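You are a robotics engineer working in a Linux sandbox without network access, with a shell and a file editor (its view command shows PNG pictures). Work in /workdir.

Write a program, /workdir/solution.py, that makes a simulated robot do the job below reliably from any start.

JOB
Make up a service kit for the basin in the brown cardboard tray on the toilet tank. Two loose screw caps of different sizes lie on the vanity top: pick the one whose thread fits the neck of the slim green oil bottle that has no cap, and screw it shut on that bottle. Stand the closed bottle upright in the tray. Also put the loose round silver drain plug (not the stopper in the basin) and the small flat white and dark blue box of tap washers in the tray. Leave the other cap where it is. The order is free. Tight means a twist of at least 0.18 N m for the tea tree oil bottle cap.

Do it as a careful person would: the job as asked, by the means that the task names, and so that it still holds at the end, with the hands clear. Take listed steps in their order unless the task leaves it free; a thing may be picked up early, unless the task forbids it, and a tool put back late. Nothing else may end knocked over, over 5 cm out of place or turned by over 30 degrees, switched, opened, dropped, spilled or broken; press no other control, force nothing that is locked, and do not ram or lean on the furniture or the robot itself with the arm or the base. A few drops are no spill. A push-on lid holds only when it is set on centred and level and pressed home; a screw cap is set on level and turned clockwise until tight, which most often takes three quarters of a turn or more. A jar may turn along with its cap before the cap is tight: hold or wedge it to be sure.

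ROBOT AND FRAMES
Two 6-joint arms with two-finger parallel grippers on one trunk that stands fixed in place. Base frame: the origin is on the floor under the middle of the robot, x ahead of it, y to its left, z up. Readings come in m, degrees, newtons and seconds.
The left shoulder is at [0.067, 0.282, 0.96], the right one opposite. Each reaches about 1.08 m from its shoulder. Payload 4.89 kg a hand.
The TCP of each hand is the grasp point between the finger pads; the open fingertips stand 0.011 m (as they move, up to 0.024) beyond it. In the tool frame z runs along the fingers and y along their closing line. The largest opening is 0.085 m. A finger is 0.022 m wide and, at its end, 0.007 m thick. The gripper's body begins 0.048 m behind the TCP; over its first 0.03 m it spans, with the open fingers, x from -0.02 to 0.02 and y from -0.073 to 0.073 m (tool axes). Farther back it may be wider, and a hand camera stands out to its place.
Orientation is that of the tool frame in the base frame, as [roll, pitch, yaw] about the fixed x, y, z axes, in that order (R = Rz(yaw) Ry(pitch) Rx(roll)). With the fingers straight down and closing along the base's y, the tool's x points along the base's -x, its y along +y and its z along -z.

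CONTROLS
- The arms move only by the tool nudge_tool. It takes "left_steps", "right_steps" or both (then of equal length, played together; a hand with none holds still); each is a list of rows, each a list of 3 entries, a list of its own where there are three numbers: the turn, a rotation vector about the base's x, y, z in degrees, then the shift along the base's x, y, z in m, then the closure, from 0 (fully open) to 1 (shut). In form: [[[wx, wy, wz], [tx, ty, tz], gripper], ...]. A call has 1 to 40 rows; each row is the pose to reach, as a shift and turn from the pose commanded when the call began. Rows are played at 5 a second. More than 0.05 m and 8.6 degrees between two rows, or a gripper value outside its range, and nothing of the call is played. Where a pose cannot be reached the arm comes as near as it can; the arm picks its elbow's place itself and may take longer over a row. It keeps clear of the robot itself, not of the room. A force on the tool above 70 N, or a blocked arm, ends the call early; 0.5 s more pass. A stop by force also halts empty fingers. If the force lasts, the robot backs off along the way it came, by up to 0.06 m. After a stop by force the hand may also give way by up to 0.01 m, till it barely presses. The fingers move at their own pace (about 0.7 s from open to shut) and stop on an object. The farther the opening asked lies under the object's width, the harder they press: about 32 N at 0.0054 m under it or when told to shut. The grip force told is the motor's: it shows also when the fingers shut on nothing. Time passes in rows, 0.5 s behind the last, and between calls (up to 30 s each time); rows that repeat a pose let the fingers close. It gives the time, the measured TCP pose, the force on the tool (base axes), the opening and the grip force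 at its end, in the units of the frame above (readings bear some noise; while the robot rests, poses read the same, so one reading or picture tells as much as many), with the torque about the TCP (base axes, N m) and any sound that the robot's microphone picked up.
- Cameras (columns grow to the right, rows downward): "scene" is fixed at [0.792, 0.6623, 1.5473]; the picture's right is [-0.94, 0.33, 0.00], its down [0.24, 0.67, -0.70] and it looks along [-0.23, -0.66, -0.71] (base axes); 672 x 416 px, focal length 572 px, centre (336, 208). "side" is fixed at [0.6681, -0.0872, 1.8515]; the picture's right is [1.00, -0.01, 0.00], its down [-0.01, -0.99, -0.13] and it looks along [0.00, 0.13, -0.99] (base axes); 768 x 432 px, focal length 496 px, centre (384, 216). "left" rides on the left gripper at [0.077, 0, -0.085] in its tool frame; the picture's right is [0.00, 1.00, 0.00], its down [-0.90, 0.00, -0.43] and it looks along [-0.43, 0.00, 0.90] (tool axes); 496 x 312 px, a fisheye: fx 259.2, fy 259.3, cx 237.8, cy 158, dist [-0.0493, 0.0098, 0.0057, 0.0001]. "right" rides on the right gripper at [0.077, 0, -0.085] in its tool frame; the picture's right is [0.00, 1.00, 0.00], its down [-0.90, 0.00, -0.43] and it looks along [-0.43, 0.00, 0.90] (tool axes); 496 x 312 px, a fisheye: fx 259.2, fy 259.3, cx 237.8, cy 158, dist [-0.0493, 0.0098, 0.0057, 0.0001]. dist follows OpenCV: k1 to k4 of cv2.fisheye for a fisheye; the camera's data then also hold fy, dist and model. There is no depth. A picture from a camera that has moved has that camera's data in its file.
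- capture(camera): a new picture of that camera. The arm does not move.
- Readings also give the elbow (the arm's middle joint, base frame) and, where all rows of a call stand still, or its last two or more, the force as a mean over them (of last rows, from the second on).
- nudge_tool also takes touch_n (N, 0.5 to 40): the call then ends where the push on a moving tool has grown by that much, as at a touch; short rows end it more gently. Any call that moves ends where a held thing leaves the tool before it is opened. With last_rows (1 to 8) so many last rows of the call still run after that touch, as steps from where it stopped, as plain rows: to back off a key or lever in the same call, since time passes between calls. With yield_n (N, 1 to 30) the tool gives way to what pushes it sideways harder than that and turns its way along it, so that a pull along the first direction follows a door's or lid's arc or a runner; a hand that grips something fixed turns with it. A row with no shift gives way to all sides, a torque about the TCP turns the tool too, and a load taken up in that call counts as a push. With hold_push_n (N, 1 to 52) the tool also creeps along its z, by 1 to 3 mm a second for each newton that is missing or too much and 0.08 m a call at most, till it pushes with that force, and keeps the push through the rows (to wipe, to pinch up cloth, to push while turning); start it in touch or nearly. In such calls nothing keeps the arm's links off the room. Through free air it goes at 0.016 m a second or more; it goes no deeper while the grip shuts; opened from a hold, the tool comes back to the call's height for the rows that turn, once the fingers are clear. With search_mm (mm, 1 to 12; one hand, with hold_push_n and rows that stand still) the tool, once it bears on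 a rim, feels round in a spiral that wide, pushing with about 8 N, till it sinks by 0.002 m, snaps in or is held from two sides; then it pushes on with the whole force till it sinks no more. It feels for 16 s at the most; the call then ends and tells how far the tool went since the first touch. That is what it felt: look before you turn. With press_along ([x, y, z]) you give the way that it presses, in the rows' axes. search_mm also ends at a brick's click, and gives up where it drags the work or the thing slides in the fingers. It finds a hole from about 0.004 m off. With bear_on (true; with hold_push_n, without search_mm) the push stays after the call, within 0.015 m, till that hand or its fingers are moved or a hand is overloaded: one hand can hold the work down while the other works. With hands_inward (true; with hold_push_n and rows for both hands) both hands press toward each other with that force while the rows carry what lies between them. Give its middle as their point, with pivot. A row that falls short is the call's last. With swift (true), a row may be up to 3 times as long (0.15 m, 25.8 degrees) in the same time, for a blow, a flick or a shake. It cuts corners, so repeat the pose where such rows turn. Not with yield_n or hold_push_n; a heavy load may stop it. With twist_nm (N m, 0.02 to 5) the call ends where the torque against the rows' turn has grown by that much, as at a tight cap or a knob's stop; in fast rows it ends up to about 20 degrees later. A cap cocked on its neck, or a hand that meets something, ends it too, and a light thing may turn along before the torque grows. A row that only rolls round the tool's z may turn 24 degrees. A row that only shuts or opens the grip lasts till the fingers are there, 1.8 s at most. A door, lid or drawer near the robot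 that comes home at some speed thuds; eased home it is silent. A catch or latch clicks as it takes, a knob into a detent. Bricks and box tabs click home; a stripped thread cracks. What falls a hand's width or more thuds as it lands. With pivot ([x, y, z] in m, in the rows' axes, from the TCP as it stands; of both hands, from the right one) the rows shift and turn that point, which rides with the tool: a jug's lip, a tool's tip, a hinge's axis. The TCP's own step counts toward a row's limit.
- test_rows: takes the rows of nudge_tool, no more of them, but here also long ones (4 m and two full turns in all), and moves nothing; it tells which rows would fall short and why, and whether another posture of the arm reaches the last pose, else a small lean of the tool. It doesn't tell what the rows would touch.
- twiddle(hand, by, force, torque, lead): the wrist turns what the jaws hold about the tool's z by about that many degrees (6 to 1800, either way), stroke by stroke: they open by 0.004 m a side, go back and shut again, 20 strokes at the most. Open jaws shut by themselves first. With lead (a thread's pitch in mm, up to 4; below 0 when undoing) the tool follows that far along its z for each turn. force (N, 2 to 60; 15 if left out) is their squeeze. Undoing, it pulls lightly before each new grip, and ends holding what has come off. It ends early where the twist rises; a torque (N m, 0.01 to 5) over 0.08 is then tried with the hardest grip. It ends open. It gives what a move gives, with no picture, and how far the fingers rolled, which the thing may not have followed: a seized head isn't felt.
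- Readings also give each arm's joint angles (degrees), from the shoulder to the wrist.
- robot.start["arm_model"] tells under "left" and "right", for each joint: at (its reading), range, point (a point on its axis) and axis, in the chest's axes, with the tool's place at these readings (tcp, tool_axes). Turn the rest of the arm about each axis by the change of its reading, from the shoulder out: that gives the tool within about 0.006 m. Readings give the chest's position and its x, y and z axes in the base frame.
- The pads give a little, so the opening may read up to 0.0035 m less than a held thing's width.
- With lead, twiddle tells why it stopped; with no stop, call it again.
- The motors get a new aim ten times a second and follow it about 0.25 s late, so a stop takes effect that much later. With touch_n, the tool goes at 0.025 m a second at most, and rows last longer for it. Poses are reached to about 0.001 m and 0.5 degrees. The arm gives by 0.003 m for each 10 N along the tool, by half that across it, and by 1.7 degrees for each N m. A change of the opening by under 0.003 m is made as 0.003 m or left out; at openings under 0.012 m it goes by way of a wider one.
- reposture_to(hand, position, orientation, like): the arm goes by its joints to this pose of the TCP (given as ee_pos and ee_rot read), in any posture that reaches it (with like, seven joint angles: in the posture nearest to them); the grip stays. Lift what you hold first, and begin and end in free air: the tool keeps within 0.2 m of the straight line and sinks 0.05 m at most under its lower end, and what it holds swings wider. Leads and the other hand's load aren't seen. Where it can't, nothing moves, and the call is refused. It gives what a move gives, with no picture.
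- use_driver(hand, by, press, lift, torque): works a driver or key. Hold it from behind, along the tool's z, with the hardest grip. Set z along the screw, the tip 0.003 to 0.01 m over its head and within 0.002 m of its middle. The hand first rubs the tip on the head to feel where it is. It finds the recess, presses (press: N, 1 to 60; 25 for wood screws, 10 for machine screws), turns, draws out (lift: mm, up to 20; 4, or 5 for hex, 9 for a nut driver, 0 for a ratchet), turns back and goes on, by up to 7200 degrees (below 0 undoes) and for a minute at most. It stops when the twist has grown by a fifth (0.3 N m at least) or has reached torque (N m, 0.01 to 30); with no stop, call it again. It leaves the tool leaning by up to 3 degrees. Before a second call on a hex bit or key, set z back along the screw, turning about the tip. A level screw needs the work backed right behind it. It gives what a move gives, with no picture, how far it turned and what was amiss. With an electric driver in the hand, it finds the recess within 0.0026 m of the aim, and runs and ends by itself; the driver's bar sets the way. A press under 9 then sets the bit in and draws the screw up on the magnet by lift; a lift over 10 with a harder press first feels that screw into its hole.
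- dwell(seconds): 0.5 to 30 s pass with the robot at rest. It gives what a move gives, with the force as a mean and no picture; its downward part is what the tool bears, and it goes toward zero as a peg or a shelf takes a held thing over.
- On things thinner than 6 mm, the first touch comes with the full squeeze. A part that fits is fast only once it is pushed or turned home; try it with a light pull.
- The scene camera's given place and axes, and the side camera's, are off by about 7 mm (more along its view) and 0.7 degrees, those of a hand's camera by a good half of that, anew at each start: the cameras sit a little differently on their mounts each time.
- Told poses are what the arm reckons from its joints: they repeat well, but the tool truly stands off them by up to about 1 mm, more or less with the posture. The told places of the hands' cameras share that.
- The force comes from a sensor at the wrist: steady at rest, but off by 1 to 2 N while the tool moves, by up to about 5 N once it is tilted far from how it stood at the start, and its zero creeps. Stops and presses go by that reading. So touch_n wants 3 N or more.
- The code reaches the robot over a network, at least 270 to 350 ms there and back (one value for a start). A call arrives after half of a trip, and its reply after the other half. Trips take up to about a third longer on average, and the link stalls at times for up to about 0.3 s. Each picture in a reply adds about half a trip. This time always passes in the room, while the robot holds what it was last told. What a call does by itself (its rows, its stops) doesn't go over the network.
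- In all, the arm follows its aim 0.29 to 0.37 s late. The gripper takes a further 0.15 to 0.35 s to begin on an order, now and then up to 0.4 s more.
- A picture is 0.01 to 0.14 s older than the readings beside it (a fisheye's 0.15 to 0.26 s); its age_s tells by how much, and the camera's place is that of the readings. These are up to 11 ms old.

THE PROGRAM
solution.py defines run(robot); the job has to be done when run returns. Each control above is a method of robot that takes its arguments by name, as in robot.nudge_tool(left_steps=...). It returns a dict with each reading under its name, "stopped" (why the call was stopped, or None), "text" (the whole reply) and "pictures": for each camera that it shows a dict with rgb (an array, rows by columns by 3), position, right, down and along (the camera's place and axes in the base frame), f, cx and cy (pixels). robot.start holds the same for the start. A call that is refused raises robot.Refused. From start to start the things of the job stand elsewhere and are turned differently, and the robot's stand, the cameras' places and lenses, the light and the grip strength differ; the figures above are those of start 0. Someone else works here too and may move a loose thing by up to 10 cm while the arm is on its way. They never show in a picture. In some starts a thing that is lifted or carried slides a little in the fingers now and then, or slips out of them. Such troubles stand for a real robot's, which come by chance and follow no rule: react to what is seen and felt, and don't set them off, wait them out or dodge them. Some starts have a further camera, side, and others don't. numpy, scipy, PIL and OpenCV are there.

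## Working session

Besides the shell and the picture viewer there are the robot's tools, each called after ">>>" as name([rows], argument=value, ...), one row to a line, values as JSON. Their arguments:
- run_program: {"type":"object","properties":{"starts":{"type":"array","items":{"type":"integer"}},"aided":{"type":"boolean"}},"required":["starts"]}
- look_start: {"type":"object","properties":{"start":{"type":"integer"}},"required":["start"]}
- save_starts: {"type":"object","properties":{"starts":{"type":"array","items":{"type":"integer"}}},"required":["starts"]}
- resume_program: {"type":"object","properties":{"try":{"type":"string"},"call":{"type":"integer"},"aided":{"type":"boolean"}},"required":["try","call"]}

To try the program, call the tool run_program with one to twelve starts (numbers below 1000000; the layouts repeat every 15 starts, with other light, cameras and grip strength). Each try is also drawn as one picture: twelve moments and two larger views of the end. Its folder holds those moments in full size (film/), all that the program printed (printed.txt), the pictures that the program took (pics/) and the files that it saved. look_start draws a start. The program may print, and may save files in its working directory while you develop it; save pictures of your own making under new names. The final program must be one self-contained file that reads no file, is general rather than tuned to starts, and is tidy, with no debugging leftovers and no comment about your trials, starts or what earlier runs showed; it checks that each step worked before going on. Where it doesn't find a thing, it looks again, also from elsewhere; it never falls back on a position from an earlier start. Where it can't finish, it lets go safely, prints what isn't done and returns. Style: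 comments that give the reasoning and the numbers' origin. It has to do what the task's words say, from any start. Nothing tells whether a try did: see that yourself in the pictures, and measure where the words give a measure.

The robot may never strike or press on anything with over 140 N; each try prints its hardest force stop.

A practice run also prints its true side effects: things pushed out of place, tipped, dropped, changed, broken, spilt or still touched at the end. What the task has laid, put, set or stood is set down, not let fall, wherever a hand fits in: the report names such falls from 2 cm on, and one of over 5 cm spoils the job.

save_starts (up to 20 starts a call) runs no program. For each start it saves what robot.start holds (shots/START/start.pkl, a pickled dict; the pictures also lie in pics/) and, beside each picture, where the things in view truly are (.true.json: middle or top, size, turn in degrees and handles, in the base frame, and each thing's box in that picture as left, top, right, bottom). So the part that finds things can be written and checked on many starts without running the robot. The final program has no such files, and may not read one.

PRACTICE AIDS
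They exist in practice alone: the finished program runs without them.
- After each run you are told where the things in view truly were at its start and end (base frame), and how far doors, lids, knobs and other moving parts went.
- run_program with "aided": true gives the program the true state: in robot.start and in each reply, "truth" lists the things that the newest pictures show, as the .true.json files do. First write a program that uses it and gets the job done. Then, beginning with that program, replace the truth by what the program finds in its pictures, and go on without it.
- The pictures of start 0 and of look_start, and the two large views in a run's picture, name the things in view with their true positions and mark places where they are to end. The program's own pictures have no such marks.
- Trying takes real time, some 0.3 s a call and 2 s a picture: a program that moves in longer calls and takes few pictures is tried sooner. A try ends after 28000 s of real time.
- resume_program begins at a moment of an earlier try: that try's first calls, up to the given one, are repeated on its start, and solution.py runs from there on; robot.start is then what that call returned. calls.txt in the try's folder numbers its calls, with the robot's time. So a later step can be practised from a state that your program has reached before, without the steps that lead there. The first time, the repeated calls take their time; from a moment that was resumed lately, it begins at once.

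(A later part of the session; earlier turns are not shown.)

```bash
cd /workdir && cat src/d_job.py
```

```text
# ------------------------------------------------------------------------------------------------
# The job
# ------------------------------------------------------------------------------------------------

LIFT = 0.030                # clears all that lies about; things are carried low so that a fall does no harm
MARGIN = 0.002              # the least room for the hand at a pick or a set-down, which go by touch
TRIES = 7
REST = {'left': np.array([0.50, 0.47, 1.05]), 'right': np.array([0.52, -0.20, 1.05])}
MIDDLE = (0.20, 0.09)       # of the free strip of the vanity, between its edge and the basin
STAND = (0.18, 0.12)        # on the vanity: there both hands reach the standing bottle
# Along the tray the plug, the bottle and the box lie 0.03 apart, with the bottle nearer the robot for reach.
SLOTS = {'plug': (0.0, -0.088), 'closed bottle': (-0.02, -0.008), 'box': (0.0, 0.078)}
# Where the right hand goes to look, and its yaw; on the vanity also the middle of the part that it sees best.
VANITY_VIEWS = [((0.12, 0.06, 0.24), 10, (0.21, 0.15)), ((0.24, 0.06, 0.20), 0, (0.22, 0.15)),
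                ((0.08, 0.12, 0.19), 50, (0.15, 0.15)), ((0.06, 0.24, 0.24), 60, (0.12, 0.36))]
TRAY_VIEWS = [((-0.115, 0, 0.25), 0), ((-0.10, -0.06, 0.23), 25), ((-0.10, 0.05, 0.23), -25)]
STROKE = 150                # the wrist rolls 175 to either side; this leaves some for the last tightening
TIGHT = 0.26                # N m: 0.18 is asked, the reading is noisy by 0.02, and the hold slips near 0.4
TIGHT_ENOUGH = 0.21         # where the fingers slip before that


class Job:
    """What is known of the room, and the steps of the job."""

    def __init__(self, robot):
        readings = dict(robot.start)
        self.robot = robot
        self.left, self.right = Hand(robot, readings, 'left'), Hand(robot, readings, 'right')
        self.vanity = self.tray = None
        self.things = {}                # by name, the things that rest where they were last seen
        self.loose = ['bottle', 'box', 'plug', 'wide cap', 'cap']       # all that is to be looked for
        self.delivered = set()          # set down in the tray by hand
        self.margin = MARGIN

    # ---- The room ----

    def obstacles(self, hand, *but):
        """The furniture by its measured offsets, the other hand, and the loose things."""
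        blocks = [
            Block(self.vanity, (BASKET_FOOT - 0.006, 0.6), (-0.05, 0.175), 0.90),       # it leans out over its foot
            Block(self.vanity, (BASKET_FOOT, 0.6), (-0.04, 0.175), 1.04),               # the bottles in it
            Block(self.vanity, (0.365, 0.6), (0.23, 0.8), 0.96),            # soap and tap
            Block(self.vanity, (0.585, 1.0), (-1.0, 1.0), 2.0),             # wall
            Basin(self.vanity),
            OtherHand(self.left if hand is self.right else self.right)]
        if self.tray:
            blocks += [Block(self.tray, TRAY_HALF[0] * np.array([-1, 1]), TRAY_HALF[1] * np.array([-1, 1]), TRAY_RIM,
                             hollow=True),
                       Block(self.tray, (-0.08, 0.1), (-0.4, -0.195), 0.85)]            # jug
        return blocks + [Block.of(thing) for name, thing in self.things.items() if name not in but]

    def on_vanity(self, thing):
        """On the flat of the top, which leaves out the stopper in the basin."""
        x, y, _ = self.vanity.local(thing.at)
        return 0 < x < BASKET_FOOT and y > 0 and Basin(self.vanity).beside(thing.at) > -0.01

    def in_tray(self, thing):
        return (np.abs(self.tray.local(thing.at)[:2]) < TRAY_HALF).all()

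    def vanity_places(self, near):
        """Places on the vanity, nearest first: 0.06 from its edges, and with room for a hand round bottle and cap."""
        places = [self.vanity.world((x, y, 0))
                  for x in np.arange(0.06, 0.35, 0.02) for y in np.arange(0.06, 0.23, 0.02)]
        return sorted(filter(lambda place: self.away_from(place, 'bottle', 'cap'), places),
                      key=lambda place: np.linalg.norm(self.vanity.local(place)[:2] - near))

    def away_from(self, place, *names):
        return all(Block.of(self.things[name]).distance(place) > 0.07 for name in names if name in self.things)

    # ---- Getting about ----

    def shape(self, hand):
        """The hand and what it holds, as points in the tool's frame."""
        held = [hand.grasp.to_tool(outline(hand.grasp.name))] if hand.grasp else []
        return np.concatenate([hand_points(hand.width)] + held)

    def routes(self, hand, tcp, tool):
        """Ways there that keep clear of everything, lowest first; only their ends may be tight."""
        points = self.shape(hand)
        obstacles = self.obstacles(hand) + [Block(self.vanity, (0, 0.6), (0, 1.0), TOP)]
        ends = [(hand.tcp, hand.tool), (tcp, tool)]
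        room_at_ends = clearances(points, ends, obstacles)
        if room_at_ends[1] < 0.002 or not hand.may_reach(tcp, tool):
            return
        # Between the vanity and the tray the way leads round the basket's front corner.
        corners = [[(0.31, 0.02), (0.35, -0.11)], [(0.25, 0.0), (0.30, -0.16)]]
        detours = [[]] + [corner[::1 if tcp[1] < hand.tcp[1] else -1] for corner in corners]
        rises = (0, 0.02, 0.05, 0.09, 0.14, 0.22)
        for wanted, rise, detour, drop in itertools.product((0.02, 0.008), rises, detours, (0, 1)):
            level = [hand.tcp, *(self.vanity.world((*xy, 0)) for xy in detour)] + [tcp] * drop
            poses = hand.glide([(x, y, hand.tcp[2] + rise) for x, y, _ in level] + [tcp], tool)
            places = np.array([place for place, _ in poses])
            needed = np.min([room + 0.2 * np.linalg.norm(places - place, axis=1)
                             for room, (place, _) in zip(room_at_ends, ends)], 0)
            if (all(hand.may_reach(*pose) for pose in poses[2:])
                    and (clearances(points, poses, obstacles) > np.minimum(needed, wanted) - 0.002).all()):
                yield poses

    def get_to(self, hand, tcp, tool, next_poses=()):
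        """Go there if the arm can, and can go on through the next poses; otherwise stay and return false."""
        for poses in itertools.islice(self.routes(hand, tcp, tool), 2):
            if hand.can_follow(poses + list(next_poses)):
                hand.follow(poses)
                return True
        return False

    def travel(self, hand, tcp, tool):
        if not self.get_to(hand, tcp, tool):
            raise Setback(f'the {hand.side} hand has no free way')

    def rest(self, hand):
        tcp = REST[hand.side]
        if np.linalg.norm(hand.tcp - tcp) > 0.01 and not self.get_to(hand, tcp, DOWN):
            hand.feel(np.r_[hand.tcp[:2], tcp[2]], 15)
            hand.unwind(tcp)

    def room_for(self, hand, grasp, thing, obstacles):
        """The clearance of the open hand on its way to or from the thing, and of the thing if it is being put."""
        tcp, tool = grasp.on(thing)
        points = hand_points(JAWS[thing.name][0])
        if not hand.may_reach(tcp, tool) or (points @ tool[2]).min() + tcp[2] < thing.at[2] - 0.002:
            return -1.0
        room = clearances(points, [(tcp - back * tool[:, 2], tool) for back in (0, STANDOFF / 2, STANDOFF)], obstacles)
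        if hand.grasp:
            # What is put down has to leave room for the fingers of later picks, too.
            room = np.r_[room, clearances(grasp.to_tool(outline(thing.name)), [(tcp, tool)], obstacles) / 2]
        return room.min()

    def roomy(self, hand, options, obstacles):
        """The (grasp, thing) options that have room: first those with plenty, in the given order, then the tighter."""
        tight = []
        for option in options:
            room = self.room_for(hand, *option, obstacles)
            if room > 0.010:
                yield option
            elif room > self.margin:
                tight.append((room, option))
        enough = max((room for room, _ in tight), default=0) - 0.0015
        yield from (option for _, option in sorted(tight, key=lambda entry: -min(entry[0], enough)))

    def approach(self, hand, options, obstacles):
        """Go to just before the first option that has room and is in reach, and return it."""
        for grasp, thing in itertools.islice(self.roomy(hand, options, obstacles), 25):
            tcp, tool = grasp.on(thing)
            if self.get_to(hand, tcp + LIFT * Z if hand.grasp else tcp - STANDOFF * tool[:, 2], tool, [(tcp, tool)]):
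                return grasp, thing
        raise Setback(f'there is no room for the {hand.side} hand')

    def can_take(self, hand, thing, ways, *ignored):
        return any(self.roomy(hand, [(way, thing) for way in ways(thing)], self.obstacles(hand, thing.name, *ignored)))

    # ---- Finding ----

    def find_vanity(self):
        """At the height at which the hands begin, the way is free of all furniture."""
        for x, y in [(0.47, 0.15), (0.42, 0.08), (0.50, 0.22)]:
            self.right.move(np.array([x, y, 1.05]), DOWN, 0.03)
            vanity = spot(self.right.look(), ['vanity'], np.array([x - 0.08, y - 0.05, TOP]), 0.14)
            if vanity:
                return vanity
        raise Setback('the vanity is not to be seen')

    def calibrate(self, hand):
        """Find the camera's true place, with the white basin behind the fingers."""
        hand.mount, hand.opening, fits = 0 * Z, 0.04, []
        for x, y, yaw in [(0.08, 0.17, 55), (0.06, 0.16, 75), (0.14, 0.14, 75), (0.06, 0.12, 45)]:
            if self.get_to(hand, self.vanity.world((x, y, 0.18)), hand_turn(yaw)):
                fits.append(mount_error(hand.look()))
                if fits[-1][1] > 0.85:
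                    break
        error, quality = max(fits, key=lambda fit: fit[1], default=(None, 0))
        if quality < 0.6:
            raise Setback(f'the {hand.side} camera does not see its fingers')
        hand.mount, hand.opening = error, FULL_OPENING

    def get_bearings(self):
        """Find the vanity, roughly at first and again with the camera made true, and then the tray."""
        self.left.move(REST['left'], DOWN, 0.03)
        self.vanity = self.find_vanity()
        self.calibrate(self.right)
        self.vanity = self.find_vanity()
        for x, y in [(0.34, -0.30), (0.30, -0.22), (0.30, -0.38)]:
            if not self.tray:
                self.travel(self.right, self.vanity.world((x, y, 0.20)), DOWN)
                self.tray = spot(self.right.look(), ['tray'], self.vanity.world((x + 0.12, y, TRAY_FLOOR - TOP)), 0.12)
        if not self.tray:
            raise Setback('the tray is not to be seen')
        self.calibrate(self.left)

    def sight(self, view, name, around, radius):
        """Look for a thing round a point of the vanity or the tray, but not where another is known to be."""
        supported = self.on_vanity if around[2] > TRAY_RIM else self.in_tray
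        known = self.things.get(name)
        taken = [Block.of(thing) for thing in self.things.values() if thing is not known]
        thing = spot(view, [kind for kind in PATTERNS if Thing(kind, Z).name == name], around, radius,
                     lambda thing: supported(thing) and all(block.distance(thing.at) > 0.003 for block in taken),
                     known if known and known.at[2] == around[2] else None)
        return right_way_round(view, thing, known) if thing and name == 'cap' else thing

    def take_stock(self, view, around, radius):
        """Note all the things that the view shows round a point, and return their names."""
        seen = set()
        for name in self.loose:
            known = self.things.get(name)
            thing = None if name in self.delivered and around[2] > TRAY_RIM else self.sight(view, name, around, radius)
            if thing:
                seen.add(name)
                # From afar a cap looks the same whichever way up: what was seen close by still holds.
                if not (name == 'cap' and known and np.linalg.norm(known.at - thing.at) < 0.006):
                    self.things[name] = thing
        return seen

    def see_again(self, hand, name):
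        """Look for a thing round the place where it was, from where the hand is."""
        thing = self.sight(hand.look(), name, self.things[name].at, 0.12)
        if not thing:
            del self.things[name]
            raise Setback(f'the {name} is not where it should be')
        self.things[name] = thing
        return thing

    def find(self, name):
        """Look from one place after another till the thing is seen; it may have been moved or dropped."""
        views = [(self.vanity.world(place), hand_turn(yaw), self.vanity.world((*middle, 0)), 0.22)
                 for place, yaw, middle in VANITY_VIEWS]
        if name == 'box':
            views[:2] = views[1::-1]            # it lies at the back
        first = 0 if name in self.delivered else 2
        views[first:first] = [(self.tray.world(place), hand_turn(yaw), self.tray.at, 0.15) for place, yaw in TRAY_VIEWS]
        hand = self.right
        self.rest(self.left)
        hand.opening = FULL_OPENING
        for tcp, tool, around, radius in views:
            if self.get_to(hand, tcp, tool) and name in self.take_stock(hand.look(), around, radius):
                return self.things[name]
        # Something may have been taken for another thing, or be noted where it no longer is: begin afresh.
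        self.things = {other: thing for other, thing in self.things.items() if other in self.delivered - {name}}
        self.delivered.discard(name)
        raise Setback(f'the {name} is not to be seen')

    def is_free(self, name, ways, *ignored):
        """Whether the right hand can take the thing. Only a close look can say no: a far one is off by some mm."""
        hand, thing = self.right, self.things.get(name) or self.find(name)
        self.rest(self.left)
        if self.can_take(hand, thing, ways, *ignored):
            return True
        above = np.r_[thing.at[:2], Block.of(thing).top + 0.065]
        if any(self.get_to(hand, above, hand_turn(yaw, pitch)) for pitch in (0, -20) for yaw in (0, 60, -60)):
            thing = self.see_again(hand, name)
        return self.can_take(hand, thing, ways, *ignored)

    # ---- Picking and putting ----

    def aim(self, hand, name, ways):
        """Bring the open hand just before a thing. `ways` gives the grasps for the place where it is."""
        hand.set_jaws(JAWS[name][0])
        for _ in range(6):
            aimed = self.things[name]
            grasp, _ = self.approach(hand, [(way, aimed) for way in ways(aimed)], self.obstacles(hand, name))
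            # The thing may have been moved meanwhile, so go on only when a close look agrees with the aim.
            thing = self.see_again(hand, name)
            if len(PATTERNS[thing.kind].yaws) == 1:
                thing = replace(thing, yaw=aimed.yaw)
            if (thing.kind == aimed.kind and np.linalg.norm(thing.at - aimed.at) < 0.005
< truncated lines 268-321 >
...tcp - 0.003 * Z, 10)
        if into_tray and hand.tcp[2] > tcp[2] + 0.022:
            hand.move(hand.tcp + STANDOFF * Z)
            raise Setback(f'the {name} has met something above the floor of the tray')
        self.things[name] = goal
        if into_tray:
            self.delivered.add(name)
        hand.release(JAWS[name][0])
        if self.see_again(hand, name).upright != goal.upright:
            raise Setback(f'the {name} has toppled')

    def put_aside(self, hand, near=MIDDLE):
        """Set the held thing down on the vanity; one that lies gets its top towards the robot, if there is room."""
        kind = hand.grasp.kind
        self.set_down(hand, self.bring(hand, (
            Thing(kind, place, 180 + yaw) if kind.startswith('lying') else hand.grasp.thing_at(kind, place, yaw)
            for place in self.vanity_places(near) for yaw in (0, 45, 90, -45, 135, -90, 180, -135))))

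    def let_go(self):
        """Put down whatever the hands hold, on the vanity, and bring them to rest."""
        for hand in (self.right, self.left):
            for _ in range(3):
                try:
                    if hand.grasp and hand.grasp.name in self.things:
                        hand.release(JAWS[hand.grasp.name][0])
                    elif hand.grasp:
                        self.put_aside(hand)
                    if self.vanity:
                        self.rest(hand)
                    break
                except (Setback, self.robot.Refused) as why:
                    print(f'While letting go: {why}.')

    def persist(self, step, *args):
        """Do a step; after a setback free both hands and begin it again. True once it has worked."""
        for _ in range(TRIES):
            try:
                if any(hand.grasp and hand.grasp.name not in self.things for hand in (self.left, self.right)):
                    raise Setback('a hand is not free')
                step(*args)
                return True
            except (Setback, self.robot.Refused) as why:
                print(f'Setback: {why}.')
                self.let_go()
        return False

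    # ---- Making room ----

    def way_out(self, thing, directions):
        """The short shift in one of the directions that gives the thing most room, and keeps it from the edges."""
        (foot, axes), obstacles = thing.frame(), self.obstacles(self.right, thing.name)
        shifts = [length * direction for length in (0.04, 0.025) for direction in directions]
        return max((shift for shift in shifts if self.vanity.local(thing.at + shift)[:2].min() > 0.04), default=0 * Z,
                   key=lambda shift: clearances(outline(thing.name), [(foot + shift, axes)], obstacles)[0])

    def roll_clear(self, name):
        """Shift a round thing that has fetched up against something; between the fingers it cannot roll away."""
        hand, self.margin = self.right, MARGIN
        grasp, thing = self.aim(hand, name, straddles)
        tcp, tool = grasp.on(thing)
        shift = self.way_out(thing, (tool[:, 1], -tool[:, 1]))
        hand.feel(tcp, 5)
        hand.feel(hand.tcp + 1.2 * shift, 5)            # a fifth more for the play between the fingers
        hand.release(hand.opening)
        self.see_again(hand, name)

    def draw_box_clear(self):
        """Where the fingers have no room round the box, draw it onto the free top with a fingertip on its lid."""
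        hand, box = self.right, self.things['box']
        shift = self.way_out(box, [turn(Z, angle)[0] for angle in range(0, 360, 30)])
        hand.set_jaws(0.0)
        for yaw, pitch in itertools.product((0, 45, -45, 90), (-25, -35)):
            tool = hand_turn(yaw, pitch)
            tcp = box.at + BOX_HEIGHT * Z - fingertip(0.0) * tool[:, 2]
            if self.get_to(hand, tcp + 0.025 * Z, tool, [(tcp, tool)]):
                if hand.feel(tcp - 0.005 * Z, 4):
                    hand.play([(0 * Z, share * shift) for share in np.linspace(0, 1, 11)], hold_push_n=6,
                              press_along=[0, 0, -1])
                hand.move(hand.tcp + STANDOFF * Z)
                self.find('box')
                return

    # ---- The bottle and its cap ----

    def stand_bottle(self, name):
        """The left hand stands the bottle up; where it cannot get at it, the right one first shifts it."""
        hand = self.right
        for _ in range(4):
            bottle = self.things.get(name) or self.find(name)
            if bottle.upright:
                return
            self.rest(hand)
            if self.on_vanity(bottle) and self.can_take(self.left, bottle, tipping_grasps):
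                return self.tip_bottle(name)
            if self.is_free(name, level_grasps):
                self.take(hand, name, level_grasps)
                self.lift(hand)
                goals = (Thing(f'lying {name}', place, yaw)
                         for place in self.vanity_places(STAND) for yaw in (0, -150, 150))
                self.set_down(hand, self.bring(hand, goals))
            elif not self.things[name].upright:
                self.roll_clear(name)
        raise Setback(f'the {name} lies out of reach')

    def tip_bottle(self, name):
        """Take the lying bottle, swing it round level, and tip it up with its foot just above the vanity.

        Its neck points at the basket while it tips: should it slip, it falls along the free top and not over an edge.
        """
        hand = self.left
        self.take(hand, name, tipping_grasps)
        self.lift(hand)
        obstacles = self.obstacles(hand)
        goals = (Thing(name, place, self.vanity.yaw + yaw)
                 for place in self.vanity_places(STAND) for yaw in (0, 20, -20))
        options = self.roomy(hand, ((hand.grasp, goal) for goal in goals if self.holds(goal)), obstacles)
        for _, goal in itertools.islice(options, 25):
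            poses = hand.tipping(goal)
            if clearances(self.shape(hand), poses, obstacles).min() > MARGIN and hand.can_follow(poses):
                hand.follow(poses)
                return self.set_down(hand, goal)
        raise Setback('there is no room to stand the bottle up')

    def holds(self, bottle):
        """The left hand's holds on the bottle, if it stands where the right hand can get at both it and the cap."""
        fit = bottle.upright and self.away_from(bottle.at, 'cap') and self.right.may_reach(bottle.at + 0.21 * Z, DOWN)
        return side_grasps(bottle) if fit else []

    def hold_bottle(self):
        """Stand the bottle on the vanity and hold it from the side, which keeps its neck at a known height."""
        hand = self.left
        self.stand_bottle('bottle')
        self.rest(self.right)
        if not self.can_take(hand, self.things['bottle'], self.holds):
            self.take(hand, 'bottle', hand.top_grasps)
            self.lift(hand)
            self.put_aside(hand, STAND)
        self.take(hand, 'bottle', self.holds)

    def ready_cap(self):
        """See to it that the cap stands on its open end, where the right hand can take it from straight above."""
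        hand = self.right
        for _ in range(4):
            if self.is_free('cap', self.cap_grasps, 'bottle'):
                return
            if not self.can_take(hand, self.things['cap'], self.leaning_grasps):
                self.roll_clear('cap')
                continue
            self.take(hand, 'cap', self.leaning_grasps)
            self.lift(hand)
            hand.grasp = quarter_turned(hand.grasp)
            self.put_aside(hand, (0.10, 0.08))
        raise Setback('the cap will not stand')

    def cap_grasps(self, cap):
        return grasps(cap, self.right.facing(cap.at), [0]) if cap.upright else []

    def leaning_grasps(self, cap):
        return grasps(cap, self.right.facing(cap.at), (35, -35))

    def seat_cap(self):
        """Set the held cap over the neck, till it rests on the thread."""
        hand, left = self.right, self.left
        bottle = self.things['bottle']
        tool = hand_turn(hand.facing(bottle.at) + STROKE)
        for _ in range(3):
            # From a little aside the camera sees both the cap and, against the white top, the neck.
            over = bottle.at + (BOTTLE_LENGTH + hand.grasp.foot[2] + 0.02) * Z
            self.travel(hand, over + 0.045 * tool[:, 1], tool)
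            view = hand.look()
            seen, quality = grasp_seen(view, hand.grasp, [0 * Z], [0.0002, 0.003, 0.1])
            # Before a dark background only a third of its outline shows; above the pads it lets them shut further.
            if quality < 0.25 or not 0.024 < seen.foot[2] < 0.037 or hand.width < 0.0185:
                raise Setback('the cap has slid in the fingers')
            view.hide_fingers(left.tcp, left.tool, left.width)
            measured, quality, _ = refine(view, bottle)
            if quality > 0.35 and np.linalg.norm(measured.at - bottle.at) < 0.006:
                bottle = measured
            on_rim = bottle.at + BOTTLE_LENGTH * Z - tool @ seen.foot
            for height in (0.012, 0.007):                       # the second, short move ends more exactly
                hand.move(on_rim + height * Z, tool)
            hand.feel(on_rim - (CAP_SEAT + 0.005) * Z, 4)
            seated = max(hand.tcp[2], on_rim[2]) - CAP_SEAT + 0.004
            if hand.tcp[2] > seated:
                hand.play([(0 * Z, 0 * Z)] * 2, hold_push_n=8, search_mm=6)
            if hand.tcp[2] < seated:
                return
            hand.move(np.r_[hand.tcp[:2], over[2]])
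        raise Setback('the cap does not go onto the neck')

    def twist(self):
        """The torque with which the cap resists being screwed down, as the mean of three readings."""
        torques = []
        for _ in range(3):
            self.right.readings.update(self.robot.dwell(seconds=0.5))
            torques.append(self.right.reading('wrist_torque')[2])
        return np.mean(torques)

    def regrip_cap(self, roll):
        hand = self.right
        grasp, hand.grasp = hand.grasp, None
        hand.set_jaws(0.032)
        hand.roll_to(roll, 20)
        hand.grasp = grasp
        hand.set_jaws(0.0)

    def screw_cap(self):
        """Turn the seated cap clockwise under a light push until it is tight."""
        hand, zero = self.right, self.twist()
        for stroke in range(3):
            if stroke:
                self.regrip_cap(STROKE)
            if hand.roll_to(-STROKE + 10, hold_push_n=5, twist_nm=0.15):
                if stroke == 0 and hand.roll > 0:
                    break                       # it resists within half a turn, so it is cocked
                # The stop comes late and springs back: go on in small steps, reading the twist at rest.
                twists = [self.twist() - zero]
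                while twists[-1] < TIGHT and len(twists) < 10:
                    hand.roll_to(hand.roll - 3)
                    twists.append(self.twist() - zero)
                if max(twists) > TIGHT_ENOUGH:
                    return
                break
        self.take_cap_off()
        raise Setback('the cap did not come tight')

    def take_cap_off(self):
        """Undo the cap until a light pull lifts it; if it never does, leave it on the neck."""
        hand = self.right
        for _ in range(4):
            hand.roll_to(STROKE + 10)
            if not hand.feel(hand.tcp + 0.03 * Z, 6):
                return
            self.regrip_cap(-STROKE + 10)
        hand.release(JAWS['cap'][0])

    def close_bottle(self):
        self.ready_cap()
        self.hold_bottle()
        self.take(self.right, 'cap', self.cap_grasps)
        self.lift(self.right)
        self.seat_cap()
        self.screw_cap()
        bottle = replace(self.things.pop('bottle'), kind='closed bottle')
        self.things['closed bottle'] = bottle = replace(bottle, at=np.r_[self.right.tcp[:2], TOP])
        self.loose = ['closed bottle', 'box', 'plug', 'wide cap']
        for hand in (self.left, self.right):
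            hand.grasp = Grasp.of(bottle, hand.tcp, hand.tool)

    # ---- The kit ----

    def deliver(self, name):
        """Bring a thing to its place in the tray, unless it is seen to be there."""
        hand = self.right
        if self.left.grasp:
            self.left.release(JAWS[name][0])
        if not hand.grasp:
            thing = self.find(name)
            if name in self.delivered and thing.upright and self.in_tray(thing):
                return
            if not thing.upright:
                self.stand_bottle(name)
                self.rest(self.left)
            if name == 'box' and not self.in_tray(thing) and not self.is_free(name, hand.top_grasps):
                self.draw_box_clear()
            self.take(hand, name, hand.top_grasps)
        self.lift(hand)
        for _ in range(3):
            goal = self.bring(hand, self.tray_goals(hand.grasp))
            tray = spot(hand.look(), ['tray'], self.tray.at, 0.10, expected=self.tray)
            if not tray or np.linalg.norm(tray.at - self.tray.at) < 0.008:
                return self.set_down(hand, goal)
            self.follow_tray(tray)
        raise Setback('the tray does not keep still')

    def tray_goals(self, grasp):
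        """The held thing in its own slot, and then all over the tray, in case that is taken."""
        name, slot = grasp.name, SLOTS[grasp.name]
        grid = [(x, y) for x in (-0.03, -0.015, 0.0, 0.015) for y in np.arange(-0.11, 0.111, 0.02)]
        for x, y in sorted([slot, *grid], key=lambda xy: np.hypot(*np.subtract(xy, slot))):
            place = self.tray.world((x, y, 0))
            if name == 'box':
                yield from (Thing(name, place, self.tray.yaw + yaw) for yaw in (0, 180, 90, -90))
            else:
                yield from (grasp.thing_at(name, place, yaw) for yaw in (0, 30, -30, 90, -90, 150, -150))

    def follow_tray(self, tray):
        """The tray has been moved, and with it what it holds."""
        for name, thing in self.things.items():
            if self.in_tray(thing):
                place = tray.world(self.tray.local(thing.at))
                self.things[name] = Thing(thing.kind, place, thing.yaw + tray.yaw - self.tray.yaw)
        self.tray = tray


def run(robot):
    job = Job(robot)
    if not job.persist(job.get_bearings):
        print('Not done: nothing was moved, since the vanity or the tray could not be made out.')
        return
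    for name in ('plug', 'box'):
        job.persist(job.deliver, name)
    closed = job.persist(job.close_bottle)
    if closed:
        job.persist(job.deliver, 'closed bottle')
    # One more look at each: a later set-down may have disturbed it, or made room for another try.
    kit = [name for name in SLOTS if name in job.loose and job.persist(job.deliver, name)]
    job.let_go()
    if not closed:
        print('Not done: the cap is not tight on the bottle.')
    for name in SLOTS:
        print(f'The {name} is in the tray.' if name in kit else f'Not done: the {name} is not in the tray.')
```

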